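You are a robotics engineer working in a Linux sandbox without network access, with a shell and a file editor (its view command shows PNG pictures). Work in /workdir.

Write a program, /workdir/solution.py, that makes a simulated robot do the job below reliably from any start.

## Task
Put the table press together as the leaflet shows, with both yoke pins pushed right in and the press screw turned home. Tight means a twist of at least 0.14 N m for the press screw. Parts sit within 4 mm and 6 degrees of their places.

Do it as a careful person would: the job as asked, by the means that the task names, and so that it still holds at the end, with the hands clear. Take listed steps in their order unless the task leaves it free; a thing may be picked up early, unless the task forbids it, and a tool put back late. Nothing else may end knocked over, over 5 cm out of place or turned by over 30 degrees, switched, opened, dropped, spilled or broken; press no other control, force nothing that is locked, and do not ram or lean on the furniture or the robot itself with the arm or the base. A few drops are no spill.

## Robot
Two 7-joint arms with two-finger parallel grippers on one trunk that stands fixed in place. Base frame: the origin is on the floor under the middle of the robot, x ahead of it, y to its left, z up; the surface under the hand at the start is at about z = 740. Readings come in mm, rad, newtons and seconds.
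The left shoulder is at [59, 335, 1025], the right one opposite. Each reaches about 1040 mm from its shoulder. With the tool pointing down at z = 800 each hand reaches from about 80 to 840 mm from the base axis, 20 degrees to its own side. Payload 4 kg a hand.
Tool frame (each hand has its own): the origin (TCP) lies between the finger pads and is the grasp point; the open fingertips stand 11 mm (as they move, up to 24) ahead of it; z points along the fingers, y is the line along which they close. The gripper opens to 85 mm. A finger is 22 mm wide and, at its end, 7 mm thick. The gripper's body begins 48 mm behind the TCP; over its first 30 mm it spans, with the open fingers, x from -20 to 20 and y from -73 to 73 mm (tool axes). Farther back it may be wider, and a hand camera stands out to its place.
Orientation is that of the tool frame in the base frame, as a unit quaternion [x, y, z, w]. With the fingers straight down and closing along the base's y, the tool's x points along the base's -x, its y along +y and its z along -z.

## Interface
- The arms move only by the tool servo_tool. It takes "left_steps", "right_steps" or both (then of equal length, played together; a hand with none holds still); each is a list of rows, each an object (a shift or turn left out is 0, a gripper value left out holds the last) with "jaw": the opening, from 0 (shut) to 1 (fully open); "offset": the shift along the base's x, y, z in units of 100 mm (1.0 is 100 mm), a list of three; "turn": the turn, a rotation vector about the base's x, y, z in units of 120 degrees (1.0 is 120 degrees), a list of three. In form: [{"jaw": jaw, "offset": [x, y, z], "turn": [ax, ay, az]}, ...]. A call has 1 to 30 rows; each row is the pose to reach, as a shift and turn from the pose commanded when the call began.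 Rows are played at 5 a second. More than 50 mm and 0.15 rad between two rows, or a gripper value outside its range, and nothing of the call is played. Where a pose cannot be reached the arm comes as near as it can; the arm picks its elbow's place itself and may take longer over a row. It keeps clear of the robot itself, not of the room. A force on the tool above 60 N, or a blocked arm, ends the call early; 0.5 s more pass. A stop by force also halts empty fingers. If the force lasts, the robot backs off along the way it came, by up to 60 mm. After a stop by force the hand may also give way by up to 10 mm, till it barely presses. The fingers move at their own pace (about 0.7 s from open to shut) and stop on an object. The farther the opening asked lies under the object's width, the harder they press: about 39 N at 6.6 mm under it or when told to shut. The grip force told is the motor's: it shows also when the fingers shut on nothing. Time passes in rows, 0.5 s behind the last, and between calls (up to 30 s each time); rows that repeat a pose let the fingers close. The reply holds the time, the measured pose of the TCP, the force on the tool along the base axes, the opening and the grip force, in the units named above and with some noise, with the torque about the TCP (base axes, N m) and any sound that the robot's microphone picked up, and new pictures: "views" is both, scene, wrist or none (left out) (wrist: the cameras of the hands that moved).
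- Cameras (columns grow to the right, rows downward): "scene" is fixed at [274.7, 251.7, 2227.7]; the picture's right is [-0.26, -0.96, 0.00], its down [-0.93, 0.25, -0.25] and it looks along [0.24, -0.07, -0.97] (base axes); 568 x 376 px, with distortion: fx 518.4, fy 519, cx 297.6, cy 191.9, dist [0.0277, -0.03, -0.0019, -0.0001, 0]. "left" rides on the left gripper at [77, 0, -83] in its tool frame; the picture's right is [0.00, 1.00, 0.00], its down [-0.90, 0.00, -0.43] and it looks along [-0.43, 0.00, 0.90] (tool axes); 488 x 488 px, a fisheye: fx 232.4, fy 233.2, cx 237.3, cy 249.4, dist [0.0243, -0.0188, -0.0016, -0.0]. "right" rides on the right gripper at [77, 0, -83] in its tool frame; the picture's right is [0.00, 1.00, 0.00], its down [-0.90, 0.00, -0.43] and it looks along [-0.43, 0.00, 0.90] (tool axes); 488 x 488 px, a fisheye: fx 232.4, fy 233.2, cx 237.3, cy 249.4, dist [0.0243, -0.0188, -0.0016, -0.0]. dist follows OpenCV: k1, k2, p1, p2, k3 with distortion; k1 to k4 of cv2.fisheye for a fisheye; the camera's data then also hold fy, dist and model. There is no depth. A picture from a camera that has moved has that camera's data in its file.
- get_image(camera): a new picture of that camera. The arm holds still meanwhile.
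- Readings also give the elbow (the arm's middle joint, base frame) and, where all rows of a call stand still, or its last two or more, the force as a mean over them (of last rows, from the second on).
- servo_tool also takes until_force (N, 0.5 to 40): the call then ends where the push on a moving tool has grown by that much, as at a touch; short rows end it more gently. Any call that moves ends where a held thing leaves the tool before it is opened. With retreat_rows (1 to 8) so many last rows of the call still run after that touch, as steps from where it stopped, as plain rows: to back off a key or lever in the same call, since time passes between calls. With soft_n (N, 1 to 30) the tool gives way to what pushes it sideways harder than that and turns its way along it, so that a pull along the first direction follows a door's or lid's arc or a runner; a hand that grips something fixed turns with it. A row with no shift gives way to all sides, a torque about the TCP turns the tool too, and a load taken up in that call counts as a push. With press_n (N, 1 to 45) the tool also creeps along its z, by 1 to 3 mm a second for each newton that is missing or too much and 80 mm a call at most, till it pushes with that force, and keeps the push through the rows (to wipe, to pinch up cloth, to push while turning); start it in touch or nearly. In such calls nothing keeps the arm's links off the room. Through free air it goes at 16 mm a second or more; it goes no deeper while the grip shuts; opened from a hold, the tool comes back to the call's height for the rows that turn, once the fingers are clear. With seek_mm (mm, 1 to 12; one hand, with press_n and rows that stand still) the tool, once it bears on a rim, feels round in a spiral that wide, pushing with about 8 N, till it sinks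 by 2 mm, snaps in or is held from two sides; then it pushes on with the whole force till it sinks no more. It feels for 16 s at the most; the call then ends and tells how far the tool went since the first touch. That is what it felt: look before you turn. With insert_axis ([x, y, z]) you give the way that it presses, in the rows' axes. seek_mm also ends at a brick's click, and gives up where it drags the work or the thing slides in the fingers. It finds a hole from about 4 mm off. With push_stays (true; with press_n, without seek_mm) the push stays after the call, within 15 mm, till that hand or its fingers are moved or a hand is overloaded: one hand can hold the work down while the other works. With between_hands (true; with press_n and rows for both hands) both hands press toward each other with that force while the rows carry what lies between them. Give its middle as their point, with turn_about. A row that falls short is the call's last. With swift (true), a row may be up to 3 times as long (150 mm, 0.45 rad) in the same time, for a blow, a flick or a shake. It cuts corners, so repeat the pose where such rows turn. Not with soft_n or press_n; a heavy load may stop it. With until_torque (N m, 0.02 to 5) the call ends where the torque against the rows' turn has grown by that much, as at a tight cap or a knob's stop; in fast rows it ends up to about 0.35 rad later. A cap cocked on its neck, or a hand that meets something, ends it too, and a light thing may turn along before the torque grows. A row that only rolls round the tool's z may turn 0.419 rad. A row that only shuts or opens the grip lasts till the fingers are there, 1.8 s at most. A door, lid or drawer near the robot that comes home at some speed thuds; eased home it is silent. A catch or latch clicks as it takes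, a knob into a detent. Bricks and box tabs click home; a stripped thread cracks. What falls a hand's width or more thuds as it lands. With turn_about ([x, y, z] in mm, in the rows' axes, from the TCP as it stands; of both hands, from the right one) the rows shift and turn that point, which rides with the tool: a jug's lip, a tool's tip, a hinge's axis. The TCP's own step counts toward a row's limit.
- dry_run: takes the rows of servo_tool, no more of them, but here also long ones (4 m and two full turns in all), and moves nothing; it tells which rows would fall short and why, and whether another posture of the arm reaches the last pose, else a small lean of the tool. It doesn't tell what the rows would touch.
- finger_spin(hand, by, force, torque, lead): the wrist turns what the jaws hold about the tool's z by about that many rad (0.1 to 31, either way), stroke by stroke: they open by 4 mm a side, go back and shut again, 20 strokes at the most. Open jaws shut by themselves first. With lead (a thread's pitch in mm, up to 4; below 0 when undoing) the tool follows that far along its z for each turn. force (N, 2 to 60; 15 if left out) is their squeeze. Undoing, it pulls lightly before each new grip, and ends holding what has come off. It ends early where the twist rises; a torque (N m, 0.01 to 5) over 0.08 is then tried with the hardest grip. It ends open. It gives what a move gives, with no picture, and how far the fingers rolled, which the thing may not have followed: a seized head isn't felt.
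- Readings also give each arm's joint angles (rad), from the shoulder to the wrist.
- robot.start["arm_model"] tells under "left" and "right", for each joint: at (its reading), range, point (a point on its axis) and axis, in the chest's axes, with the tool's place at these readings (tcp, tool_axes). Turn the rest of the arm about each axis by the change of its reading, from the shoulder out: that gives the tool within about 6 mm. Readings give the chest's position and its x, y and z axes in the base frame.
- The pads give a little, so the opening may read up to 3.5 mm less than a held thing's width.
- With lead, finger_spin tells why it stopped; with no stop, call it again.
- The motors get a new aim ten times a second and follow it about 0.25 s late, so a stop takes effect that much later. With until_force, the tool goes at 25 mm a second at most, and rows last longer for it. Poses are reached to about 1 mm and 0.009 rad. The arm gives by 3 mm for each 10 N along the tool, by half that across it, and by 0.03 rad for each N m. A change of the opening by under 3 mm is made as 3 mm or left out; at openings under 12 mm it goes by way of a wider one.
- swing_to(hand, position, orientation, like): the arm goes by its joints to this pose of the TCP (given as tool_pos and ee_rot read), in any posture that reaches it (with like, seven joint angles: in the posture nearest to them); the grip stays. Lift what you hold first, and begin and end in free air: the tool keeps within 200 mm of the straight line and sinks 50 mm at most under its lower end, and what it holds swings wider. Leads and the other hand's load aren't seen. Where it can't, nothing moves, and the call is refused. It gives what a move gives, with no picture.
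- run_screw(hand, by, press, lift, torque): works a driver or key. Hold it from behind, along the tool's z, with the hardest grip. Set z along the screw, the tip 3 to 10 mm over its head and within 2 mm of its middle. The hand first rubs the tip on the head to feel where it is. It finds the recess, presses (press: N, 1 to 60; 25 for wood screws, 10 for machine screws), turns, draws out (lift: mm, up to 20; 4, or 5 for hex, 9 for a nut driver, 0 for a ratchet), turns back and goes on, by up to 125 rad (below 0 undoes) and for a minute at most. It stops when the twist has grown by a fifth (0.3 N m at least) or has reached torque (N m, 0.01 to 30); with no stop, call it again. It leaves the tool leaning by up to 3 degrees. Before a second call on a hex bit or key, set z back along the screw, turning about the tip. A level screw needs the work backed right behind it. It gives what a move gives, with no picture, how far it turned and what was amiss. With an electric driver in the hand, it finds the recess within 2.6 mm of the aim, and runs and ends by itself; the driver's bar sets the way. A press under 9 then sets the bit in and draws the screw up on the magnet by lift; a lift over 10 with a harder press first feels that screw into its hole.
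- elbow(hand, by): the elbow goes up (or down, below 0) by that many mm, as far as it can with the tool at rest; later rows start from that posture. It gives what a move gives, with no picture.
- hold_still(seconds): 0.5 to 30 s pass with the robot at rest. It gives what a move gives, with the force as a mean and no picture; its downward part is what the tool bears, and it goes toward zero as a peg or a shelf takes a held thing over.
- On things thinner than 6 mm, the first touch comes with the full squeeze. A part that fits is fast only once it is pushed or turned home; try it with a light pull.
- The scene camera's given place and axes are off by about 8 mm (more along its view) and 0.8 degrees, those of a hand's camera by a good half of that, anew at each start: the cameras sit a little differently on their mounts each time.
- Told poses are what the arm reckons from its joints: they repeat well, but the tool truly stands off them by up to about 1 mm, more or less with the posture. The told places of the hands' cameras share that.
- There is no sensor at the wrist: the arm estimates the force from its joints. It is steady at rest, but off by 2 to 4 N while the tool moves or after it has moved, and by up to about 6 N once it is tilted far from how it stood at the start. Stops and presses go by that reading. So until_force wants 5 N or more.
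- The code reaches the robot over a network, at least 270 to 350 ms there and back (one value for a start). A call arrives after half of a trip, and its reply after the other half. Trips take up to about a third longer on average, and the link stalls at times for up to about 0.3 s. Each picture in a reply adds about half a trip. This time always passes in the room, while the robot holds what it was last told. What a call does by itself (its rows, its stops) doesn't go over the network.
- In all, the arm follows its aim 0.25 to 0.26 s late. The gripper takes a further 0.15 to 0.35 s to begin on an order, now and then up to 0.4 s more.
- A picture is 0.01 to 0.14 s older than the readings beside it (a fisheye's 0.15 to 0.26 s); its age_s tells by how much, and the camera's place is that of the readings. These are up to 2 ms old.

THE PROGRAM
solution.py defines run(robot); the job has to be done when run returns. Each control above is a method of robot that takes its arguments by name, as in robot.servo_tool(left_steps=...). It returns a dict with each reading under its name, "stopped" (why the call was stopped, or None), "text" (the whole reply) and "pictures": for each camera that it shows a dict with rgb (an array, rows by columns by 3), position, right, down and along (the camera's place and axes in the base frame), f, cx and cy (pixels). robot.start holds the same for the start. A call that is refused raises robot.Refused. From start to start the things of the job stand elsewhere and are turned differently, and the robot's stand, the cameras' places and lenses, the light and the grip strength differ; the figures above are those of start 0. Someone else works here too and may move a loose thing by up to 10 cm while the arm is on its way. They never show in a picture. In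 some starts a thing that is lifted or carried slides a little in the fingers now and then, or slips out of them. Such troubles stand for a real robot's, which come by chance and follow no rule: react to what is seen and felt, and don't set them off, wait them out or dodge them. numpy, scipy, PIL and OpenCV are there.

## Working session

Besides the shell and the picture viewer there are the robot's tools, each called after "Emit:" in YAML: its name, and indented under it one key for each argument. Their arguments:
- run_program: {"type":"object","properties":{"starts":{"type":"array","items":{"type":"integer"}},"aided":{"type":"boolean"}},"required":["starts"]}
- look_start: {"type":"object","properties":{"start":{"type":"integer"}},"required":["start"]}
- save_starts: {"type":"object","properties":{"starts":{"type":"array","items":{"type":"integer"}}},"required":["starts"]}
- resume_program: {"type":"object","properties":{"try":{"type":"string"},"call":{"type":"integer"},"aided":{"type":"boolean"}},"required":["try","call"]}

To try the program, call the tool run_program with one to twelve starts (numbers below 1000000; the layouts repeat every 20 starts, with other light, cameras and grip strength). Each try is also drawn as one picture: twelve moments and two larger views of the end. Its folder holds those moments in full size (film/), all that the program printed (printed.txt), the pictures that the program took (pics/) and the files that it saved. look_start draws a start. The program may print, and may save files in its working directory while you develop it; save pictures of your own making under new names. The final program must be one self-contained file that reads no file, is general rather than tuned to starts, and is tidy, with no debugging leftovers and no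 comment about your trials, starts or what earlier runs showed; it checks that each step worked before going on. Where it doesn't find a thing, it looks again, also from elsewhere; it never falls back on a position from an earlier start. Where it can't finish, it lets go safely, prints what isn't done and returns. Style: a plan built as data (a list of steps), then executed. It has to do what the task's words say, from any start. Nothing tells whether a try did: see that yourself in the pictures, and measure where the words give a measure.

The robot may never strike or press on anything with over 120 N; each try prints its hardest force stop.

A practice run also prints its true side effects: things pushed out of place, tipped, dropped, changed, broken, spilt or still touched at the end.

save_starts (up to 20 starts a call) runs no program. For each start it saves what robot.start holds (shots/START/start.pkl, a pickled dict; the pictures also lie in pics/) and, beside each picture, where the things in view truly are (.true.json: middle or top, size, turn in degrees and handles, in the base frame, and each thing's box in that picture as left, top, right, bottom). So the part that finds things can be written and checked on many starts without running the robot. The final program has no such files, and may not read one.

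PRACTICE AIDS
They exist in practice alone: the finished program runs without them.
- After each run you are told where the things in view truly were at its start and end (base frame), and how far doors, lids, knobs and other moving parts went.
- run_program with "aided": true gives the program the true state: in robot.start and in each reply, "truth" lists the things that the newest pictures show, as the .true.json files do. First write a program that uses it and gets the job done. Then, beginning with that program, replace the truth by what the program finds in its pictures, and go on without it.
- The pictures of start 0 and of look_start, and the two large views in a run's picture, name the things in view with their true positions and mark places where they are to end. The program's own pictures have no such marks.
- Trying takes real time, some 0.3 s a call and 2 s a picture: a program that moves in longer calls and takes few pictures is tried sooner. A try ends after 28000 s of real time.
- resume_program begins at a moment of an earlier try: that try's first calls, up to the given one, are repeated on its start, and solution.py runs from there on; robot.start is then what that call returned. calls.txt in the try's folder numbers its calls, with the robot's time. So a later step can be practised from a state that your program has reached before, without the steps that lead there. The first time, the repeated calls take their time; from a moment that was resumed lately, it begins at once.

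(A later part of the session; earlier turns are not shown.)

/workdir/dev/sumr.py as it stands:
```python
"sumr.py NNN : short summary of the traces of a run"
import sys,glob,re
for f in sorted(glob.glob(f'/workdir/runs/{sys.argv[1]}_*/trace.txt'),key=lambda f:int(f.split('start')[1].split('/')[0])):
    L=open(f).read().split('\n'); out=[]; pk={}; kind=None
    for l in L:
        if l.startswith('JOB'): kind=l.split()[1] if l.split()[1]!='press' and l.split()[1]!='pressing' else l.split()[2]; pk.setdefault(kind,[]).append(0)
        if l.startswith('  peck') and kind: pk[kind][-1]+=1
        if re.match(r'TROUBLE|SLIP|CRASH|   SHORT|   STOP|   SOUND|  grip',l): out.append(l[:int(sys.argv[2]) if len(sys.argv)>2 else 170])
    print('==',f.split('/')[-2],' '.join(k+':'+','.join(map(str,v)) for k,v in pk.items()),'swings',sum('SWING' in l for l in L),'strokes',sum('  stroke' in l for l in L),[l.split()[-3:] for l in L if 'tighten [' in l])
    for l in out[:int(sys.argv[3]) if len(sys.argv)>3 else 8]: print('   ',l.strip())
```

Emit:
run_program:
  starts: [64,65,66,67,68,69,70,71,72,73,74,75]

```text
start 64: the program ran to its end; ended at 1223 s after 485 calls; force stops 0; side effects: none; picture: runs/022_start64/film.png
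truly, at the start (base frame, mm): oak stave middle [437.0, 416.0, 796.0], turned -94.0 degrees; oak stave middle [479.0, 413.0, 796.0], turned -94.0 degrees; oak stave middle [521.0, 410.0, 796.0], turned -94.0 degrees; oak stave middle [563.0, 407.0, 796.0], turned -94.0 degrees; oak stave middle [605.0, 404.0, 796.0], turned -94.0 degrees; oak stave middle [646.0, 401.0, 796.0], turned -94.0 degrees; oak stave middle [380.0, -11.0, 796.0], turned -80.0 degrees; oak stave middle [422.0, -4.0, 796.0], turned -80.0 degrees; oak stave middle [463.0, 4.0, 796.0], turned -80.0 degrees; oak stave middle [504.0, 11.0, 796.0], turned -80.0 degrees; oak stave middle [546.0, 18.0, 796.0], turned -80.0 degrees; oak stave middle [587.0, 26.0, 796.0], turned -80.0 degrees; yoke pin middle [459.0, -87.0, 758.0], turned -82.0 degrees; yoke pin middle [465.0, -131.0, 758.0], turned -82.0 degrees; top hoop middle [408.0, 617.0, 749.0], turned -153.0 degrees; pressing plate middle [608.0, 540.0, 787.0], turned -109.0 degrees
truly, at the end (base frame, mm): oak stave middle [435.0, 188.0, 835.0], turned 120.0 degrees; oak stave middle [545.0, 188.0, 835.0], turned 60.0 degrees; oak stave middle [426.0, 220.0, 835.0], turned -90.0 degrees; oak stave middle [554.0, 220.0, 835.0], turned 90.0 degrees; oak stave middle [522.0, 165.0, 835.0], turned 30.0 degrees; oak stave middle [435.0, 252.0, 835.0], turned -120.0 degrees; oak stave middle [458.0, 165.0, 835.0], turned -30.0 degrees; oak stave middle [458.0, 275.0, 835.0], turned -150.0 degrees; oak stave middle [522.0, 276.0, 835.0], turned -30.0 degrees; oak stave middle [490.0, 283.0, 835.0], turned 0.0 degrees; oak stave middle [490.0, 156.0, 835.0], turned 0.0 degrees; yoke pin middle [421.0, 301.0, 750.0], turned -107.0 degrees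; yoke pin middle [473.0, 104.0, 786.0], turned -90.0 degrees; top hoop middle [490.0, 220.0, 879.0], turned 176.0 degrees; pressing plate middle [489.0, 221.0, 854.0], turned -109.0 degrees; press yoke middle [490.0, 220.0, 858.0], turned 90.0 degrees
stand stave 12 in a slot: the stave is not where it was
push pin 1 right in: the fingers missed the pin: they stood 0.0 mm apart
push pin 1 right in: the fingers missed the pin: they stood 0.0 mm apart
push pin 1 right in: the fingers missed the pin: they stood 0.0 mm apart
push pin 2 right in: the pin slipped out of the left hand
push pin 2 right in: no hand can bring the pin to its place
push pin 2 right in: no hand can bring the pin to its place
push pin 2 right in: no hand can bring the pin to its place
push pin 2 right in: no hand can bring the pin to its place
push pin 2 right in: no hand can bring the pin to its place
push pin 2 right in: no hand can bring the pin to its place
not done: push pin 2 right in; look closely at the press screw; put the press screw into the nut; turn the press screw home

start 65: the program ran to its end; ended at 1527 s after 618 calls; force stops 0; side effects: none; picture: runs/022_start65/film.png
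truly, at the start (base frame, mm): oak stave middle [369.0, 265.0, 796.0], turned -88.0 degrees; oak stave middle [411.0, 267.0, 796.0], turned -88.0 degrees; oak stave middle [453.0, 269.0, 796.0], turned -88.0 degrees; oak stave middle [495.0, 271.0, 796.0], turned -88.0 degrees; oak stave middle [537.0, 272.0, 796.0], turned -88.0 degrees; oak stave middle [579.0, 274.0, 796.0], turned -88.0 degrees; oak stave middle [417.0, -142.0, 796.0], turned -95.0 degrees; oak stave middle [459.0, -145.0, 796.0], turned -95.0 degrees; oak stave middle [501.0, -149.0, 796.0], turned -95.0 degrees; oak stave middle [543.0, -152.0, 796.0], turned -95.0 degrees; oak stave middle [585.0, -155.0, 796.0], turned -95.0 degrees; oak stave middle [626.0, -159.0, 796.0], turned -95.0 degrees; yoke pin middle [400.0, -238.0, 758.0], turned -99.0 degrees; yoke pin middle [393.0, -281.0, 758.0], turned -99.0 degrees; top hoop middle [552.0, 440.0, 749.0], turned 160.0 degrees; pressing plate middle [626.0, 77.0, 787.0], turned 104.0 degrees
truly, at the end (base frame, mm): oak stave middle [490.0, 134.0, 835.0], turned 0.0 degrees; oak stave middle [522.0, 126.0, 835.0], turned -30.0 degrees; oak stave middle [545.0, 38.0, 835.0], turned 60.0 degrees; oak stave middle [490.0, 6.0, 835.0], turned -1.0 degrees; oak stave middle [435.0, 38.0, 835.0], turned -60.0 degrees; oak stave middle [434.0, 102.0, 835.0], turned -120.0 degrees; oak stave middle [426.0, 70.0, 835.0], turned 90.0 degrees; oak stave middle [458.0, 125.0, 835.0], turned 30.0 degrees; oak stave middle [458.0, 15.0, 835.0], turned -30.0 degrees; yoke pin middle [473.0, 186.0, 786.0], turned -90.0 degrees; yoke pin middle [473.0, -46.0, 786.0], turned -90.0 degrees; top hoop middle [491.0, 70.0, 879.0], turned 99.0 degrees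; pressing plate middle [489.0, 68.0, 854.0], turned 13.0 degrees; press yoke middle [488.0, 70.0, 859.0], turned 90.0 degrees; press screw middle [485.0, 70.0, 942.0], turned -75.0 degrees; yoke stand middle [541.0, -384.0, 755.0], turned -4.0 degrees
the press is assembled

start 66: the program ran to its end; ended at 2790 s after 1166 calls; force stops 0; side effects: none; picture: runs/022_start66/film.png
truly, at the start (base frame, mm): oak stave middle [413.0, 464.0, 796.0], turned -100.0 degrees; oak stave middle [455.0, 457.0, 796.0], turned -100.0 degrees; oak stave middle [496.0, 450.0, 796.0], turned -100.0 degrees; oak stave middle [538.0, 442.0, 796.0], turned -100.0 degrees; oak stave middle [579.0, 435.0, 796.0], turned -100.0 degrees; oak stave middle [620.0, 427.0, 796.0], turned -100.0 degrees; oak stave middle [423.0, 3.0, 796.0], turned -87.0 degrees; oak stave middle [465.0, 5.0, 796.0], turned -87.0 degrees; oak stave middle [507.0, 7.0, 796.0], turned -87.0 degrees; oak stave middle [549.0, 9.0, 796.0], turned -87.0 degrees; oak stave middle [591.0, 11.0, 796.0], turned -87.0 degrees; oak stave middle [633.0, 14.0, 796.0], turned -87.0 degrees; yoke pin middle [467.0, -92.0, 758.0], turned -110.0 degrees; yoke pin middle [451.0, -133.0, 758.0], turned -110.0 degrees; top hoop middle [440.0, 671.0, 749.0], turned 130.0 degrees; pressing plate middle [662.0, 258.0, 787.0], turned 76.0 degrees
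truly, at the end (base frame, mm): oak stave middle [545.0, 188.0, 835.0], turned 60.0 degrees; oak stave middle [545.0, 252.0, 835.0], turned -61.0 degrees; oak stave middle [554.0, 220.0, 835.0], turned -91.0 degrees; oak stave middle [522.0, 165.0, 835.0], turned 30.0 degrees; oak stave middle [522.0, 276.0, 835.0], turned -31.0 degrees; yoke pin middle [472.0, 105.0, 786.0], turned -90.0 degrees; yoke pin middle [473.0, 337.0, 786.0], turned -94.0 degrees; top hoop middle [491.0, 220.0, 879.0], turned 128.0 degrees; pressing plate middle [489.0, 221.0, 854.0], turned -15.0 degrees; press yoke middle [487.0, 220.0, 859.0], turned 90.0 degrees; press screw middle [485.0, 220.0, 942.0], turned -50.0 degrees; slotted block middle [517.0, 446.0, 752.0], turned -100.0 degrees
put the pressing plate inside: the pressing plate is not where it was
push pin 2 right in: the pin slipped out of the left hand
put the press screw into the nut: the press screw does not go into its place
put the press screw into the nut: the press screw does not go into its place
turn the press screw home: the screw does not come tight
the press is assembled

start 67: the program ran to its end; ended at 1399 s after 567 calls; force stops 0; side effects: none; picture: runs/022_start67/film.png
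truly, at the start (base frame, mm): oak stave middle [505.0, 386.0, 796.0], turned -94.0 degrees; oak stave middle [547.0, 384.0, 796.0], turned -94.0 degrees; oak stave middle [589.0, 381.0, 796.0], turned -94.0 degrees; oak stave middle [631.0, 378.0, 796.0], turned -94.0 degrees; oak stave middle [673.0, 375.0, 796.0], turned -94.0 degrees; oak stave middle [715.0, 373.0, 796.0], turned -94.0 degrees; oak stave middle [470.0, -51.0, 796.0], turned -91.0 degrees; oak stave middle [512.0, -52.0, 796.0], turned -91.0 degrees; oak stave middle [553.0, -53.0, 796.0], turned -91.0 degrees; oak stave middle [595.0, -54.0, 796.0], turned -91.0 degrees; oak stave middle [637.0, -55.0, 796.0], turned -91.0 degrees; oak stave middle [679.0, -56.0, 796.0], turned -91.0 degrees; yoke pin middle [535.0, -147.0, 758.0], turned -117.0 degrees; yoke pin middle [515.0, -187.0, 758.0], turned -117.0 degrees; top hoop middle [572.0, 554.0, 749.0], turned 122.0 degrees; pressing plate middle [762.0, 564.0, 787.0], turned -104.0 degrees
truly, at the end (base frame, mm): oak stave middle [590.0, 234.0, 835.0], turned 0.0 degrees; oak stave middle [645.0, 138.0, 835.0], turned -121.0 degrees; oak stave middle [645.0, 202.0, 835.0], turned -60.0 degrees; oak stave middle [622.0, 115.0, 835.0], turned -150.0 degrees; oak stave middle [590.0, 106.0, 835.0], turned 0.0 degrees; oak stave middle [654.0, 170.0, 835.0], turned 90.0 degrees; oak stave middle [534.0, 202.0, 835.0], turned -120.0 degrees; oak stave middle [558.0, 225.0, 835.0], turned -150.0 degrees; oak stave middle [622.0, 226.0, 835.0], turned -30.0 degrees; yoke pin middle [573.0, 286.0, 786.0], turned -90.0 degrees; yoke pin middle [573.0, 55.0, 786.0], turned -89.0 degrees; top hoop middle [591.0, 170.0, 879.0], turned -150.0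 degrees; pressing plate middle [589.0, 172.0, 854.0], turned 61.0 degrees; press yoke middle [590.0, 170.0, 859.0], turned 90.0 degrees; press screw middle [590.0, 170.0, 942.0], turned -134.0 degrees; slotted block middle [609.0, 379.0, 752.0], turned -94.0 degrees
the press is assembled

start 68: the program ran to its end; ended at 1637 s after 679 calls; force stops 0; side effects: none; picture: runs/022_start68/film.png
truly, at the start (base frame, mm): oak stave middle [422.0, 277.0, 796.0], turned -91.0 degrees; oak stave middle [464.0, 276.0, 796.0], turned -91.0 degrees; oak stave middle [506.0, 276.0, 796.0], turned -91.0 degrees; oak stave middle [548.0, 275.0, 796.0], turned -91.0 degrees; oak stave middle [590.0, 275.0, 796.0], turned -91.0 degrees; oak stave middle [632.0, 274.0, 796.0], turned -91.0 degrees; oak stave middle [452.0, -170.0, 796.0], turned -92.0 degrees; oak stave middle [494.0, -172.0, 796.0], turned -92.0 degrees; oak stave middle [536.0, -173.0, 796.0], turned -92.0 degrees; oak stave middle [578.0, -175.0, 796.0], turned -92.0 degrees; oak stave middle [620.0, -177.0, 796.0], turned -92.0 degrees; oak stave middle [662.0, -178.0, 796.0], turned -92.0 degrees; yoke pin middle [463.0, -259.0, 758.0], turned -112.0 degrees; yoke pin middle [447.0, -300.0, 758.0], turned -112.0 degrees; top hoop middle [442.0, 446.0, 749.0], turned 101.0 degrees; pressing plate middle [651.0, 477.0, 787.0], turned 55.0 degrees
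truly, at the end (base frame, mm): oak stave middle [595.0, -12.0, 835.0], turned 60.0 degrees; oak stave middle [572.0, 76.0, 835.0], turned -30.0 degrees; oak stave middle [595.0, 52.0, 835.0], turned -60.0 degrees; oak stave middle [572.0, -35.0, 835.0], turned -150.0 degrees; oak stave middle [508.0, -35.0, 835.0], turned -31.0 degrees; oak stave middle [540.0, -44.0, 835.0], turned 0.0 degrees; oak stave middle [604.0, 20.0, 835.0], turned 90.0 degrees; oak stave middle [484.0, -12.0, 835.0], turned -59.0 degrees; oak stave middle [540.0, 84.0, 835.0], turned 180.0 degrees; oak stave middle [476.0, 20.0, 835.0], turned 90.0 degrees; oak stave middle [485.0, 52.0, 835.0], turned 60.0 degrees; oak stave middle [508.0, 76.0, 835.0], turned 30.0 degrees; yoke pin middle [522.0, -95.0, 786.0], turned -90.0 degrees; yoke pin middle [523.0, 136.0, 786.0], turned -90.0 degrees; top hoop middle [540.0, 20.0, 879.0], turned 71.0 degrees; pressing plate middle [541.0, 22.0, 854.0], turned -35.0 degrees
the press is assembled

start 69: the program ran to its end; ended at 1729 s after 724 calls; force stops 0; side effects: none; picture: runs/022_start69/film.png
truly, at the start (base frame, mm): oak stave middle [372.0, 270.0, 796.0], turned -78.0 degrees; oak stave middle [413.0, 279.0, 796.0], turned -78.0 degrees; oak stave middle [454.0, 288.0, 796.0], turned -78.0 degrees; oak stave middle [495.0, 297.0, 796.0], turned -78.0 degrees; oak stave middle [536.0, 306.0, 796.0], turned -78.0 degrees; oak stave middle [577.0, 315.0, 796.0], turned -78.0 degrees; oak stave middle [350.0, -127.0, 796.0], turned -88.0 degrees; oak stave middle [392.0, -125.0, 796.0], turned -88.0 degrees; oak stave middle [434.0, -123.0, 796.0], turned -88.0 degrees; oak stave middle [476.0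, -122.0, 796.0], turned -88.0 degrees; oak stave middle [518.0, -120.0, 796.0], turned -88.0 degrees; oak stave middle [560.0, -118.0, 796.0], turned -88.0 degrees; yoke pin middle [366.0, -228.0, 758.0], turned -115.0 degrees; yoke pin middle [348.0, -268.0, 758.0], turned -115.0 degrees; top hoop middle [387.0, 538.0, 749.0], turned 33.0 degrees; pressing plate middle [643.0, 460.0, 787.0], turned 47.0 degrees
truly, at the end (base frame, mm): oak stave middle [495.0, 102.0, 835.0], turned -60.0 degrees; oak stave middle [440.0, 134.0, 835.0], turned 0.0 degrees; oak stave middle [472.0, 15.0, 835.0], turned 30.0 degrees; oak stave middle [495.0, 38.0, 835.0], turned 60.0 degrees; oak stave middle [440.0, 6.0, 835.0], turned 0.0 degrees; oak stave middle [408.0, 14.0, 835.0], turned 150.0 degrees; oak stave middle [504.0, 70.0, 835.0], turned -91.0 degrees; oak stave middle [376.0, 70.0, 835.0], turned 90.0 degrees; oak stave middle [385.0, 38.0, 835.0], turned -60.0 degrees; oak stave middle [385.0, 102.0, 835.0], turned 61.0 degrees; yoke pin middle [422.0, 186.0, 786.0], turned -89.0 degrees; yoke pin middle [423.0, -46.0, 786.0], turned -90.0 degrees; top hoop middle [441.0, 70.0, 879.0], turned 33.0 degrees; pressing plate middle [439.0, 69.0, 854.0], turned -43.0 degrees; press yoke middle [440.0, 70.0, 858.0], turned 90.0 degrees; press screw middle [440.0, 70.0, 942.0], turned -147.0 degrees
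turn the press screw home: the fingers find no hold on the screw
turn the press screw home: the fingers find no hold on the screw
turn the press screw home: the fingers find no hold on the screw
not done: turn the press screw home

start 70: the program ran to its end; ended at 1198 s after 484 calls; force stops 0; side effects: press screw is still touched; picture: runs/022_start70/film.png
truly, at the start (base frame, mm): oak stave middle [439.0, 388.0, 796.0], turned -119.0 degrees; oak stave middle [476.0, 368.0, 796.0], turned -119.0 degrees; oak stave middle [513.0, 347.0, 796.0], turned -119.0 degrees; oak stave middle [549.0, 327.0, 796.0], turned -119.0 degrees; oak stave middle [586.0, 307.0, 796.0], turned -119.0 degrees; oak stave middle [623.0, 286.0, 796.0], turned -119.0 degrees; oak stave middle [409.0, -96.0, 796.0], turned -87.0 degrees; oak stave middle [451.0, -94.0, 796.0], turned -87.0 degrees; oak stave middle [493.0, -91.0, 796.0], turned -87.0 degrees; oak stave middle [535.0, -89.0, 796.0], turned -87.0 degrees; oak stave middle [577.0, -87.0, 796.0], turned -87.0 degrees; oak stave middle [619.0, -84.0, 796.0], turned -87.0 degrees; yoke pin middle [341.0, -170.0, 758.0], turned -81.0 degrees; yoke pin middle [347.0, -213.0, 758.0], turned -81.0 degrees; top hoop middle [418.0, 546.0, 749.0], turned 19.0 degrees; pressing plate middle [611.0, 540.0, 787.0], turned -171.0 degrees
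truly, at the end (base frame, mm): oak stave middle [504.0, 120.0, 835.0], turned -90.0 degrees; oak stave middle [495.0, 88.0, 835.0], turned 60.0 degrees; oak stave middle [472.0, 176.0, 835.0], turned -30.0 degrees; oak stave middle [472.0, 65.0, 835.0], turned -150.0 degrees; oak stave middle [408.0, 65.0, 835.0], turned -30.0 degrees; oak stave middle [440.0, 56.0, 835.0], turned 0.0 degrees; oak stave middle [495.0, 152.0, 835.0], turned -60.0 degrees; oak stave middle [440.0, 184.0, 835.0], turned 1.0 degrees; oak stave middle [376.0, 120.0, 835.0], turned -90.0 degrees; oak stave middle [385.0, 152.0, 835.0], turned 60.0 degrees; oak stave middle [408.0, 176.0, 835.0], turned 30.0 degrees; oak stave middle [384.0, 88.0, 835.0], turned -60.0 degrees; yoke pin middle [423.0, 236.0, 786.0], turned -89.0 degrees; yoke pin middle [423.0, 5.0, 786.0], turned -90.0 degrees; top hoop middle [440.0, 120.0, 879.0], turned 48.0 degrees; pressing plate middle [441.0, 120.0, 854.0], turned -171.0 degrees
stand stave 11 in a slot: the stave slipped out of the right hand
put the press screw into the nut: the press screw is felt -3.8 mm off its place
put the press screw into the nut: no hand can bring the press screw to its place
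put the press screw into the nut: no hand can bring the press screw to its place
put the press screw into the nut: no hand can bring the press screw to its place
put the press screw into the nut: no hand can bring the press screw to its place
put the press screw into the nut: no hand can bring the press screw to its place
put the press screw into the nut: no hand can bring the press screw to its place
not done: put the press screw into the nut; turn the press screw home

start 71: the program ran to its end; ended at 902 s after 364 calls; force stops 0; side effects: none; picture: runs/022_start71/film.png
truly, at the start (base frame, mm): oak stave middle [392.0, 361.0, 796.0], turned -88.0 degrees; oak stave middle [434.0, 362.0, 796.0], turned -88.0 degrees; oak stave middle [476.0, 364.0, 796.0], turned -88.0 degrees; oak stave middle [518.0, 365.0, 796.0], turned -88.0 degrees; oak stave middle [560.0, 367.0, 796.0], turned -88.0 degrees; oak stave middle [602.0, 368.0, 796.0], turned -88.0 degrees; oak stave middle [375.0, -33.0, 796.0], turned -89.0 degrees; oak stave middle [417.0, -32.0, 796.0], turned -89.0 degrees; oak stave middle [459.0, -31.0, 796.0], turned -89.0 degrees; oak stave middle [501.0, -30.0, 796.0], turned -89.0 degrees; oak stave middle [543.0, -29.0, 796.0], turned -89.0 degrees; oak stave middle [585.0, -28.0, 796.0], turned -89.0 degrees; yoke pin middle [478.0, -118.0, 758.0], turned -103.0 degrees; yoke pin middle [468.0, -161.0, 758.0], turned -103.0 degrees; top hoop middle [435.0, 551.0, 749.0], turned -72.0 degrees; pressing plate middle [621.0, 537.0, 787.0], turned 158.0 degrees
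truly, at the end (base frame, mm): oak stave middle [391.0, 361.0, 796.0], turned -88.0 degrees; oak stave middle [522.0, 226.0, 835.0], turned -30.0 degrees; oak stave middle [554.0, 170.0, 835.0], turned 90.0 degrees; oak stave middle [545.0, 202.0, 835.0], turned -60.0 degrees; oak stave middle [458.0, 225.0, 835.0], turned -150.0 degrees; oak stave middle [490.0, 234.0, 835.0], turned 0.0 degrees; oak stave middle [426.0, 170.0, 835.0], turned -90.0 degrees; oak stave middle [490.0, 106.0, 835.0], turned -180.0 degrees; oak stave middle [435.0, 138.0, 835.0], turned 120.0 degrees; oak stave middle [522.0, 115.0, 835.0], turned -150.0 degrees; oak stave middle [434.0, 202.0, 835.0], turned -120.0 degrees; oak stave middle [545.0, 138.0, 835.0], turned 60.0 degrees; yoke pin middle [478.0, -118.0, 758.0], turned -103.0 degrees; yoke pin middle [468.0, -161.0, 758.0], turned -103.0 degrees; top hoop middle [435.0, 551.0, 749.0], turned -72.0 degrees; pressing plate middle [621.0, 537.0, 787.0], turned 158.0 degrees
stand stave 11 in a slot: the stave is not where it was
stand stave 12 in a slot: the stave is not where it was
stand stave 12 in a slot: the stave is not where it was
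stand stave 12 in a slot: the stave is not where it was
stand stave 12 in a slot: the stave is not where it was
stand stave 12 in a slot: the stave is not where it was
stand stave 12 in a slot: the stave is not where it was
stand stave 12 in a slot: the stave is not where it was
not done: stand stave 12 in a slot; put the hoop over the staves; put the pressing plate inside; stand the yoke in its sockets; push pin 1 right in; push pin 2 right in; look closely at the press screw; put the press screw into the nut; turn the press screw home

start 72: the program ran to its end; ended at 2097 s after 887 calls; force stops 0; side effects: none; picture: runs/022_start72/film.png
truly, at the start (base frame, mm): oak stave middle [471.0, 295.0, 796.0], turned -76.0 degrees; oak stave middle [511.0, 305.0, 796.0], turned -76.0 degrees; oak stave middle [552.0, 315.0, 796.0], turned -76.0 degrees; oak stave middle [593.0, 326.0, 796.0], turned -76.0 degrees; oak stave middle [634.0, 336.0, 796.0], turned -76.0 degrees; oak stave middle [674.0, 346.0, 796.0], turned -76.0 degrees; oak stave middle [467.0, -135.0, 796.0], turned -84.0 degrees; oak stave middle [509.0, -131.0, 796.0], turned -84.0 degrees; oak stave middle [551.0, -127.0, 796.0], turned -84.0 degrees; oak stave middle [593.0, -122.0, 796.0], turned -84.0 degrees; oak stave middle [634.0, -118.0, 796.0], turned -84.0 degrees; oak stave middle [676.0, -114.0, 796.0], turned -84.0 degrees; yoke pin middle [555.0, -233.0, 758.0], turned -100.0 degrees; yoke pin middle [547.0, -276.0, 758.0], turned -100.0 degrees; top hoop middle [506.0, 541.0, 749.0], turned -118.0 degrees; pressing plate middle [724.0, 478.0, 787.0], turned 18.0 degrees
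truly, at the end (base frame, mm): oak stave middle [622.0, 15.0, 835.0], turned -150.0 degrees; oak stave middle [645.0, 102.0, 835.0], turned -60.0 degrees; oak stave middle [654.0, 70.0, 835.0], turned 90.0 degrees; oak stave middle [645.0, 38.0, 835.0], turned 59.0 degrees; oak stave middle [535.0, 102.0, 835.0], turned 61.0 degrees; oak stave middle [590.0, 6.0, 835.0], turned 0.0 degrees; oak stave middle [558.0, 126.0, 835.0], turned -150.0 degrees; oak stave middle [558.0, 15.0, 835.0], turned -30.0 degrees; oak stave middle [535.0, 38.0, 835.0], turned -60.0 degrees; oak stave middle [526.0, 70.0, 835.0], turned 90.0 degrees; yoke pin middle [573.0, -46.0, 786.0], turned -87.0 degrees; yoke pin middle [572.0, 186.0, 786.0], turned -92.0 degrees; top hoop middle [590.0, 70.0, 879.0], turned -149.0 degrees; pressing plate middle [590.0, 70.0, 854.0], turned -71.0 degrees; press yoke middle [590.0, 70.0, 858.0], turned 90.0 degrees; press screw middle [590.0, 70.0, 942.0], turned 89.0 degrees
turn the press screw home: the screw does not come tight
the press is assembled

start 73: the program ran to its end; ended at 1449 s after 564 calls; force stops 0; side effects: none; picture: runs/022_start73/film.png
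truly, at the start (base frame, mm): oak stave middle [351.0, 382.0, 796.0], turned -94.0 degrees; oak stave middle [393.0, 379.0, 796.0], turned -94.0 degrees; oak stave middle [435.0, 376.0, 796.0], turned -94.0 degrees; oak stave middle [476.0, 372.0, 796.0], turned -94.0 degrees; oak stave middle [518.0, 369.0, 796.0], turned -94.0 degrees; oak stave middle [560.0, 366.0, 796.0], turned -94.0 degrees; oak stave middle [264.0, -16.0, 796.0], turned -90.0 degrees; oak stave middle [306.0, -16.0, 796.0], turned -90.0 degrees; oak stave middle [348.0, -17.0, 796.0], turned -90.0 degrees; oak stave middle [390.0, -17.0, 796.0], turned -90.0 degrees; oak stave middle [432.0, -17.0, 796.0], turned -90.0 degrees; oak stave middle [474.0, -18.0, 796.0], turned -90.0 degrees; yoke pin middle [337.0, -84.0, 758.0], turned -85.0 degrees; yoke pin middle [340.0, -128.0, 758.0], turned -85.0 degrees; top hoop middle [314.0, 600.0, 749.0], turned 1.0 degrees; pressing plate middle [476.0, 512.0, 787.0], turned 8.0 degrees
truly, at the end (base frame, mm): oak stave middle [454.0, 170.0, 835.0], turned 90.0 degrees; oak stave middle [335.0, 138.0, 835.0], turned -60.0 degrees; oak stave middle [422.0, 225.0, 835.0], turned -30.0 degrees; oak stave middle [445.0, 202.0, 835.0], turned -60.0 degrees; oak stave middle [358.0, 115.0, 835.0], turned -30.0 degrees; oak stave middle [390.0, 106.0, 835.0], turned 0.0 degrees; oak stave middle [326.0, 170.0, 835.0], turned -90.0 degrees; oak stave middle [334.0, 202.0, 835.0], turned -119.0 degrees; oak stave middle [390.0, 234.0, 835.0], turned 0.0 degrees; oak stave middle [358.0, 225.0, 835.0], turned -150.0 degrees; oak stave middle [422.0, 115.0, 835.0], turned -150.0 degrees; yoke pin middle [373.0, 54.0, 786.0], turned -89.0 degrees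; yoke pin middle [373.0, 286.0, 786.0], turned -91.0 degrees; top hoop middle [390.0, 170.0, 879.0], turned 0.0 degrees; pressing plate middle [391.0, 170.0, 854.0], turned -82.0 degrees; press yoke middle [390.0, 170.0, 858.0], turned 90.0 degrees
put the pressing plate inside: the pressing plate is not where it was
put the press screw into the nut: it found no way there; nothing moved
put the press screw into the nut: it found no way there; nothing moved
put the press screw into the nut: it found no way there; nothing moved
put the press screw into the nut: it found no way there; nothing moved
put the press screw into the nut: it found no way there; nothing moved
put the press screw into the nut: it found no way there; nothing moved
put the press screw into the nut: it found no way there; nothing moved
not done: put the press screw into the nut; turn the press screw home

start 74: the program ran to its end; ended at 1068 s after 440 calls; force stops 0; side effects: none; picture: runs/022_start74/film.png
truly, at the start (base frame, mm): oak stave middle [593.0, 258.0, 796.0], turned -88.0 degrees; oak stave middle [635.0, 260.0, 796.0], turned -88.0 degrees; oak stave middle [677.0, 262.0, 796.0], turned -88.0 degrees; oak stave middle [719.0, 263.0, 796.0], turned -88.0 degrees; oak stave middle [761.0, 265.0, 796.0], turned -88.0 degrees; oak stave middle [803.0, 267.0, 796.0], turned -88.0 degrees; oak stave middle [467.0, -163.0, 796.0], turned -86.0 degrees; oak stave middle [509.0, -161.0, 796.0], turned -86.0 degrees; oak stave middle [551.0, -158.0, 796.0], turned -86.0 degrees; oak stave middle [593.0, -155.0, 796.0], turned -86.0 degrees; oak stave middle [635.0, -152.0, 796.0], turned -86.0 degrees; oak stave middle [677.0, -149.0, 796.0], turned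 -86.0 degrees; yoke pin middle [567.0, -230.0, 758.0], turned -89.0 degrees; yoke pin middle [568.0, -274.0, 758.0], turned -89.0 degrees; top hoop middle [531.0, 496.0, 749.0], turned 155.0 degrees; pressing plate middle [733.0, 438.0, 787.0], turned 76.0 degrees
truly, at the end (base frame, mm): oak stave middle [654.0, 70.0, 835.0], turned 90.0 degrees; oak stave middle [645.0, 38.0, 835.0], turned 61.0 degrees; oak stave middle [645.0, 102.0, 835.0], turned -59.0 degrees; oak stave middle [622.0, 15.0, 835.0], turned -150.0 degrees; oak stave middle [590.0, 134.0, 835.0], turned -180.0 degrees; oak stave middle [590.0, 6.0, 835.0], turned 0.0 degrees; oak stave middle [558.0, 15.0, 835.0], turned -30.0 degrees; yoke pin middle [565.0, -118.0, 748.0], turned 95.0 degrees; yoke pin middle [573.0, -45.0, 786.0], turned -90.0 degrees; top hoop middle [590.0, 70.0, 879.0], turned 127.0 degrees; pressing plate middle [591.0, 70.0, 854.0], turned -14.0 degrees; press yoke middle [590.0, 71.0, 858.0], turned 90.0 degrees; press screw middle [771.0, -77.0, 753.0], turned -131.0 degrees; yoke stand middle [613.0, -374.0, 755.0], turned -8.0 degrees
push pin 2 right in: the pin slipped out of the left hand
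push pin 2 right in: no hand can bring the pin to its place
push pin 2 right in: no hand can bring the pin to its place
push pin 2 right in: no hand can bring the pin to its place
push pin 2 right in: no hand can bring the pin to its place
push pin 2 right in: no hand can bring the pin to its place
push pin 2 right in: no hand can bring the pin to its place
not done: push pin 2 right in; look closely at the press screw; put the press screw into the nut; turn the press screw home

start 75: the program ran to its end; ended at 1521 s after 638 calls; force stops 0; side effects: none; picture: runs/022_start75/film.png
truly, at the start (base frame, mm): oak stave middle [422.0, 358.0, 796.0], turned -80.0 degrees; oak stave middle [464.0, 365.0, 796.0], turned -80.0 degrees; oak stave middle [505.0, 372.0, 796.0], turned -80.0 degrees; oak stave middle [546.0, 379.0, 796.0], turned -80.0 degrees; oak stave middle [588.0, 386.0, 796.0], turned -80.0 degrees; oak stave middle [629.0, 393.0, 796.0], turned -80.0 degrees; oak stave middle [419.0, -67.0, 796.0], turned -92.0 degrees; oak stave middle [461.0, -69.0, 796.0], turned -92.0 degrees; oak stave middle [503.0, -70.0, 796.0], turned -92.0 degrees; oak stave middle [545.0, -72.0, 796.0], turned -92.0 degrees; oak stave middle [587.0, -73.0, 796.0], turned -92.0 degrees; oak stave middle [629.0, -75.0, 796.0], turned -92.0 degrees; yoke pin middle [500.0, -178.0, 758.0], turned -59.0 degrees; yoke pin middle [523.0, -215.0, 758.0], turned -59.0 degrees; top hoop middle [639.0, 581.0, 749.0], turned -35.0 degrees; pressing plate middle [715.0, 115.0, 787.0], turned 157.0 degrees
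truly, at the end (base frame, mm): oak stave middle [604.0, 120.0, 835.0], turned 90.0 degrees; oak stave middle [595.0, 152.0, 835.0], turned -60.0 degrees; oak stave middle [595.0, 88.0, 835.0], turned 60.0 degrees; oak stave middle [540.0, 184.0, 835.0], turned 0.0 degrees; oak stave middle [508.0, 65.0, 835.0], turned 150.0 degrees; oak stave middle [540.0, 56.0, 835.0], turned 180.0 degrees; oak stave middle [476.0, 120.0, 835.0], turned -90.0 degrees; oak stave middle [572.0, 65.0, 835.0], turned -150.0 degrees; oak stave middle [485.0, 88.0, 835.0], turned 120.0 degrees; oak stave middle [484.0, 152.0, 835.0], turned -120.0 degrees; yoke pin middle [523.0, 5.0, 786.0], turned -90.0 degrees; yoke pin middle [522.0, 236.0, 786.0], turned -90.0 degrees; top hoop middle [540.0, 120.0, 879.0], turned 55.0 degrees; pressing plate middle [541.0, 121.0, 854.0], turned 67.0 degrees; press yoke middle [537.0, 120.0, 859.0], turned 90.0 degrees; press screw middle [535.0, 120.0, 942.0], turned 155.0 degrees
push pin 1 right in: the fingers missed the pin: they stood 0.0 mm apart
the press is assembled
```

```bash
cd /workdir; python3 dev/sumr.py 022 150 6; grep -h "  press " runs/022_*/trace.txt | awk '{print $2}' | sort -n | uniq -c | tr '\n' ' '
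```

```text
== 022_start64 stave:1,1,1,1,1,1,1,1,2,1,2,0,1 hoop:1 plate:1 yoke:1 pin:0,0,0,2,0 swings 0 strokes 0 []
    TROUBLE stand stave 12 in a slot the stave is not where it was
    TROUBLE push pin 1 right in the fingers missed the pin: they stood 0.0 mm apart
    STOP servo_tool stopped in row 2 (left hand): the held thing left the tool; the commanded pose is now the measured one
    TROUBLE push pin 1 right in the fingers missed the pin: they stood 0.0 mm apart
    TROUBLE push pin 1 right in the fingers missed the pin: they stood 0.0 mm apart
    STOP servo_tool stopped in row 8 (left hand): the held thing left the tool; the commanded pose is now the measured one
== 022_start65 stave:1,1,1,1,1,1,1,1,1,1,2,1 hoop:1 plate:1 yoke:1 pin:1,1 screw:1 swings 0 strokes 38 [['-0.04', 'open', '0.90'], ['0.05', 'open', '0.21'], ['1.00', 'open', '0.02']]
    grip 0.0
    grip 11.6
    grip 69.6
    grip 11.6
    grip 47.2
    grip 72.4
== 022_start66 stave:1,3,1,1,1,1,2,1,1,2,1,2 hoop:1 plate:0,1 yoke:1 pin:1,0,1 screw:45,45,1 swings 0 strokes 57 [['-0.13', 'open', '-0.10'], ['-0.03', 'open', '-0.06'], ['0.00', 'open', '-0.12'], ['-0.04', 'open', '-0.13'], ['0.79', 'open', '-0.06']]
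    TROUBLE put the pressing plate inside the pressing plate is not where it was
    STOP servo_tool stopped in row 4 (left hand): the held thing left the tool; the commanded pose is now the measured one
    SOUND heard: thud
    TROUBLE push pin 2 right in the pin slipped out of the left hand
    SLIP pin [418. 110. 941.] yaw 170 lean [ -0. -10.] from [ 449.57 -131.07  758.  ]
    TROUBLE put the press screw into the nut the press screw does not go into its place
== 022_start67 stave:1,1,1,1,1,2,1,2,1,2,2,7 hoop:1 plate:1 yoke:1 pin:1,1 screw:3 swings 0 strokes 26 [['3.74', 'open', '0.07']]
    STOP servo_tool stopped in row 12 (left hand): the arm was blocked; the commanded pose is now the measured one
== 022_start68 stave:1,1,1,2,1,1,2,8,1,2,7,1 hoop:1 plate:1 yoke:1 pin:1,1 screw:1 swings 0 strokes 39 [['-0.01', 'open', '0.06'], ['-0.02', 'open', '-0.05'], ['-0.14', 'open', '-0.14'], ['0.09', 'open', '0.00'], ['0.68', 'open', '-0.07']]
    STOP servo_tool stopped in row 13 (left hand): the held thing left the tool; the commanded pose is now the measured one
    grip 12.0
    grip 46.1
    grip 0.0
    grip 0.0
== 022_start69 stave:1,2,2,1,1,1,1,1,1,7,2,1 hoop:1 plate:1 yoke:1 pin:1,2 screw:1 swings 0 strokes 38 [['0.16', 'open', '-0.10'], ['0.04', 'open', '0.02']]
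    grip 47.5
    grip 68.4
    grip 38.5
    grip 47.9
    grip 54.7
    grip 32.0
== 022_start70 stave:1,1,2,1,1,1,1,1,1,1,0,8,1 hoop:1 plate:1 yoke:1 pin:1,1 screw:1 swings 0 strokes 0 []
    STOP servo_tool stopped in row 15 (right hand): the held thing left the tool; the commanded pose is now the measured one
    SOUND heard: thud
    TROUBLE stand stave 11 in a slot the stave slipped out of the right hand
    SLIP stave [ 441.  159. 1014.] yaw -7 lean [0. 0.] from [450.21 -94.38 796.  ]
    TROUBLE put the press screw into the nut the press screw is felt -3.8 mm off its place
    TROUBLE put the press screw into the nut no hand can bring the press screw to its place
== 022_start71 stave:1,1,1,2,1,1,1,1,1,1,0,1,0,0,0,0,0,0,0 swings 1 strokes 0 []
    TROUBLE stand stave 11 in a slot the stave is not where it was
    TROUBLE stand stave 12 in a slot the stave is not where it was
    TROUBLE stand stave 12 in a slot the stave is not where it was
    TROUBLE stand stave 12 in a slot the stave is not where it was
    TROUBLE stand stave 12 in a slot the stave is not where it was
    TROUBLE stand stave 12 in a slot the stave is not where it was
== 022_start72 stave:1,9,27,1,2,1,1,1,1,1,2,1 hoop:1 plate:1 yoke:1 pin:1,1 screw:1 swings 0 strokes 47 [['0.00', 'open', '0.14'], ['-0.02', 'open', '0.21'], ['-0.10', 'open', '0.25'], ['-0.01', 'open', '0.39'], ['-0.07', 'open', '0.42'], ['-0.05', 'open', '0.01'], ['0.00', 'open', '0.13'], ['0.05', 'open', '0.07'], ['2.51', 'open', '-0.02']]
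    grip 45.3
    STOP servo_tool stopped in row 10 (left hand): the held thing left the tool; the commanded pose is now the measured one
    STOP servo_tool stopped in row 13 (left hand): the held thing left the tool; the commanded pose is now the measured one
    grip 15.2
    grip 72.0
    grip 12.0
== 022_start73 stave:1,1,1,2,1,1,1,2,1,1,1,1 hoop:1 plate:0,1 yoke:1 pin:1,2 screw:0,0,0,0,0,0,0 swings 8 strokes 0 []
    TROUBLE put the pressing plate inside the pressing plate is not where it was
    SHORT right 28 8 None [ 377.  177. 1020.] yaw 150 lean [ 69. -40.] [ 1.47  1.    0.07  1.02  1.07  1.73 -2.17]
    TROUBLE put the press screw into the nut it found no way there; nothing moved
    SHORT right 47 14 None [ 374.  177. 1018.] yaw 155 lean [ 82. -38.] [ 1.58  0.97  0.27  1.21  1.06  1.56 -2.28]
    TROUBLE put the press screw into the nut it found no way there; nothing moved
    SHORT right 29 9 None [ 377.  177. 1021.] yaw 150 lean [ 69. -40.] [ 1.51  1.    0.18  1.02  1.    1.68 -2.15]
== 022_start74 stave:9,1,1,2,2,2,2,2,1,5,1,1 hoop:1 plate:1 yoke:1 pin:1,0 swings 0 strokes 0 []
    STOP servo_tool stopped in row 11 (left hand): the held thing left the tool; the commanded pose is now the measured one
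    SOUND heard: thud
    TROUBLE push pin 2 right in the pin slipped out of the left hand
    SLIP pin [531. -69. 997.] yaw 0 lean [  0. -14.] from [ 564.97 -231.72  758.  ]
    TROUBLE push pin 2 right in no hand can bring the pin to its place
    TROUBLE push pin 2 right in no hand can bring the pin to its place
== 022_start75 stave:1,1,2,2,1,1,1,1,1,1,6,1 hoop:1 plate:1 yoke:1 pin:0,1,1 screw:21 swings 0 strokes 29 [['0.36', 'open', '-0.15']]
    STOP servo_tool stopped in row 2 (left hand): the held thing left the tool; the commanded pose is now the measured one
    TROUBLE push pin 1 right in the fingers missed the pin: they stood 0.0 mm apart
      1 -3.8       1 -1.7       7 -1.6       7 -1.5       4 -1.4       7 -1.3       8 -1.2       4 -1.1       8 -1.0       5 -0.9      14 -0.8      23 -0.7      26 -0.6      28 -0.5      21 -0.4       9 -0.3       6 -0.2       5 -0.1       4 -0.0       6 0.1       6 0.2       4 0.3       2 0.4       2 0.5       1 0.6       3 0.8       2 0.9       1 1.0       1 1.1       3 1.2       1 1.4       1 1.9 
```

```bash
cd /workdir; sed -n '/STEP put the press screw/,$p' runs/022_start65/trace.txt | cut -c1-170
```

```text
STEP put the press screw into the nut 909 call 383
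JOB press screw right cost 26 0 w 26.0 take [ 594. -251.  821.] yaw -173 lean [-0. -0.] put [ 490.   71. 1002.] yaw -165 lean [-0. -0.]
  pre #55 0.59 55 [-0.5  0.2  0. ] [0.  0.  1.2]
  at [ 0.1  -0.08  0.15] [1.  0.5 1.1]
  hover [ 1.6 -1.   1.2] 32.9 26.0 [ 0.73  0.71 -0.03  0.82  0.01  1.62 -0.48]
  held #56 0.48 40 [ 0.6 -0.1  0.5] [-0.  -1.1 -0.1]
  peck [0. 0.] 8.5 then 25.7/22.0 [1.4 0.4 0.6] [ 0.87  0.03 -3.7 ]
  press 0.8 [-1.  -1.6 11.2]
STEP turn the press screw home 955 call 402
  stroke 26.0 [490.  70. 985.] yaw 106 lean [ 0. -0.] now 0.18 [-1.  -2.2  6.4] 0.511 None
  stroke 26.0 [490.  70. 984.] yaw -165 lean [-0.  0.] now 0.02 [-1.3 -1.   5.5] -0.869 None
  stroke 26.0 [490.  71. 984.] yaw 106 lean [ 0. -0.] now -0.11 [-0.9  0.4  5.1] 0.541 None
  stroke 26.0 [491.  70. 985.] yaw -164 lean [-0. -0.] now 0.04 [-1.5  1.1  7.1] -0.857 None
  stroke 26.0 [490.  70. 984.] yaw 106 lean [ 0. -0.] now 0.16 [-0.1  1.1  5.2] 0.55 None
  stroke 26.0 [491.  70. 986.] yaw -164 lean [-0. -0.] now -0.01 [-2.   0.6  6.8] -0.846 None
  stroke 26.0 [489.  70. 985.] yaw 106 lean [ 0. -0.] now 0.12 [ 0.  -2.   5.5] 0.565 None
  stroke 26.0 [491.  70. 985.] yaw -164 lean [0. 0.] now 0.11 [-1.7  0.5  7.1] -0.843 None
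  stroke 26.0 [490.  70. 984.] yaw 106 lean [ 0. -0.] now 0.06 [-0.4  0.3  6.3] 0.571 None
  stroke 26.0 [491.  70. 985.] yaw -164 lean [-0.  0.] now 0.21 [-1.6  0.5  5. ] -0.84 None
  stroke 26.0 [490.  70. 985.] yaw 166 lean [ 0. -0.] now -0.05 [-1.5  0.4  2. ] -0.353 stopped in row 6 (le
    tighten free
  stroke 26.0 [491.  70. 984.] yaw -154 lean [0. 0.] now 0.11 [-1.   0.8  5.5] -0.986 None
  stroke 26.0 [490.  70. 983.] yaw 116 lean [ 0. -0.] now 0.00 [-1.2  0.2  6.3] 0.431 None
  stroke 26.0 [490.  70. 985.] yaw -82 lean [-0.  0.] now -0.03 [-0.6  0.3  0.1] -2.112 stopped in row 5 (le
    tighten free
  stroke 26.0 [491.  70. 984.] yaw 138 lean [ 0. -0.] now 0.04 [-1.2  0.1  5.3] 0.093 None
  stroke 26.0 [490.  70. 984.] yaw 48 lean [0. 0.] now -0.09 [-1.9 -1.8  6.7] 1.489 None
  stroke 26.0 [490.  71. 986.] yaw -137 lean [0. 0.] now 0.03 [-1.8  0.9  0.7] -1.241 stopped in row 3 (le
    tighten free
  stroke 26.0 [489.  70. 985.] yaw 82 lean [0. 0.] now 0.05 [-0.6  0.5  4.6] 0.956 None
  stroke 26.0 [490.  70. 984.] yaw -131 lean [-0. -0.] now 0.16 [-0.7  0.2  1.1] -1.342 stopped in row 6 (le
    tighten free
  stroke 26.0 [490.  70. 984.] yaw 153 lean [ 0. -0.] now 0.03 [-0.9  0.2  0.8] -0.145 stopped in row 6 (le
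    tighten free
  stroke 26.0 [490.  70. 984.] yaw -94 lean [ 0. -0.] now -0.05 [-0.3 -1.   1.3] -1.925 stopped in row 5 (le
    tighten free
  stroke 26.0 [490.  70. 984.] yaw -160 lean [-0.  0.] now -0.05 [-1.3  0.5  2. ] -0.88 stopped in row 4 (le
    tighten free
  stroke 26.0 [490.  70. 983.] yaw 60 lean [ 0. -0.] now -0.07 [-1.1  0.   5.9] 1.312 None
  stroke 26.0 [491.  70. 985.] yaw 150 lean [ 0. -0.] now 0.16 [-1.3  1.5  4.8] -0.089 None
  stroke 26.0 [489.  70. 984.] yaw 60 lean [0. 0.] now 0.07 [-0.4 -2.4  4.8] 1.312 None
  stroke 33.6 [492.  70. 984.] yaw 154 lean [0. 0.] now 2.20 [ 0.3 -1.5  4.6] -0.154 None
  stroke 46.4 [499.  70. 981.] yaw 133 lean [ 1. -1.] now 0.94 [ 6.9 -1.2  0.9] 0.185 stopped in row 7 (le
    tighten [502.  49. 979.] yaw 89 lean [ 3. -3.] -0.04 open 0.90
  grip 0.0
  stroke 17.2 [487.  52. 984.] yaw 92 lean [ 1. -2.] now 0.01 [ -0.7 -28.2  12.5] 0.782 None
  grip 11.6
  grip 69.6
  stroke 26.0 [490.  69. 985.] yaw 167 lean [ 0. -0.] now 0.13 [0.1 0.1 4.9] -0.368 None
  stroke 26.0 [489.  69. 984.] yaw 77 lean [ 0. -0.] now 0.03 [-0.7 -4.8  6.6] 1.037 None
  stroke 26.0 [490.  70. 984.] yaw 168 lean [0. 0.] now 0.29 [-0.3 -0.1  4.9] -0.377 None
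  stroke 0.0 [486.  49. 983.] yaw 76 lean [ 0. -1.] now -0.02 [ -0.2 -30.7   5. ] 1.038 None
  grip 11.6
  stroke 26.0 [489.  69. 986.] yaw 152 lean [0. 0.] now 0.17 [-0.3 -0.2  2. ] -0.127 stopped in row 5 (le
    tighten free
  stroke 26.0 [491.  71. 984.] yaw -87 lean [-0. -0.] now -0.04 [-1.  -0.6  0.8] -2.026 stopped in row 4 (le
    tighten free
  stroke 47.2 [493.  71. 981.] yaw 141 lean [ 0. -0.] now 4.67 [ 2.2 -5.3  2.6] 0.054 None
  grip 47.2
  stroke 26.0 [490.  70. 985.] yaw -158 lean [0. 0.] now -0.06 [-0.4 -0.1  0.6] -0.918 stopped in row 2 (le
    tighten free
  stroke 47.6 [502.  65. 982.] yaw 126 lean [ 2. -1.] now -0.14 [15.4 -3.3  2. ] 0.288 stopped in row 8 (le
    tighten [488.  74. 984.] yaw 102 lean [-1.  0.] 0.05 open 0.21
  grip 72.4
  stroke 45.6 [498.  71. 981.] yaw 136 lean [ 1. -1.] now 0.88 [ 6.1 -2.8  1.3] 0.138 stopped in row 13 (l
    tighten [499.  68. 981.] yaw 130 lean [ 1. -0.] 1.00 open 0.02
  press 0.1 [-0.9  0.6  9.4]
END real 1670 cpu 58
```

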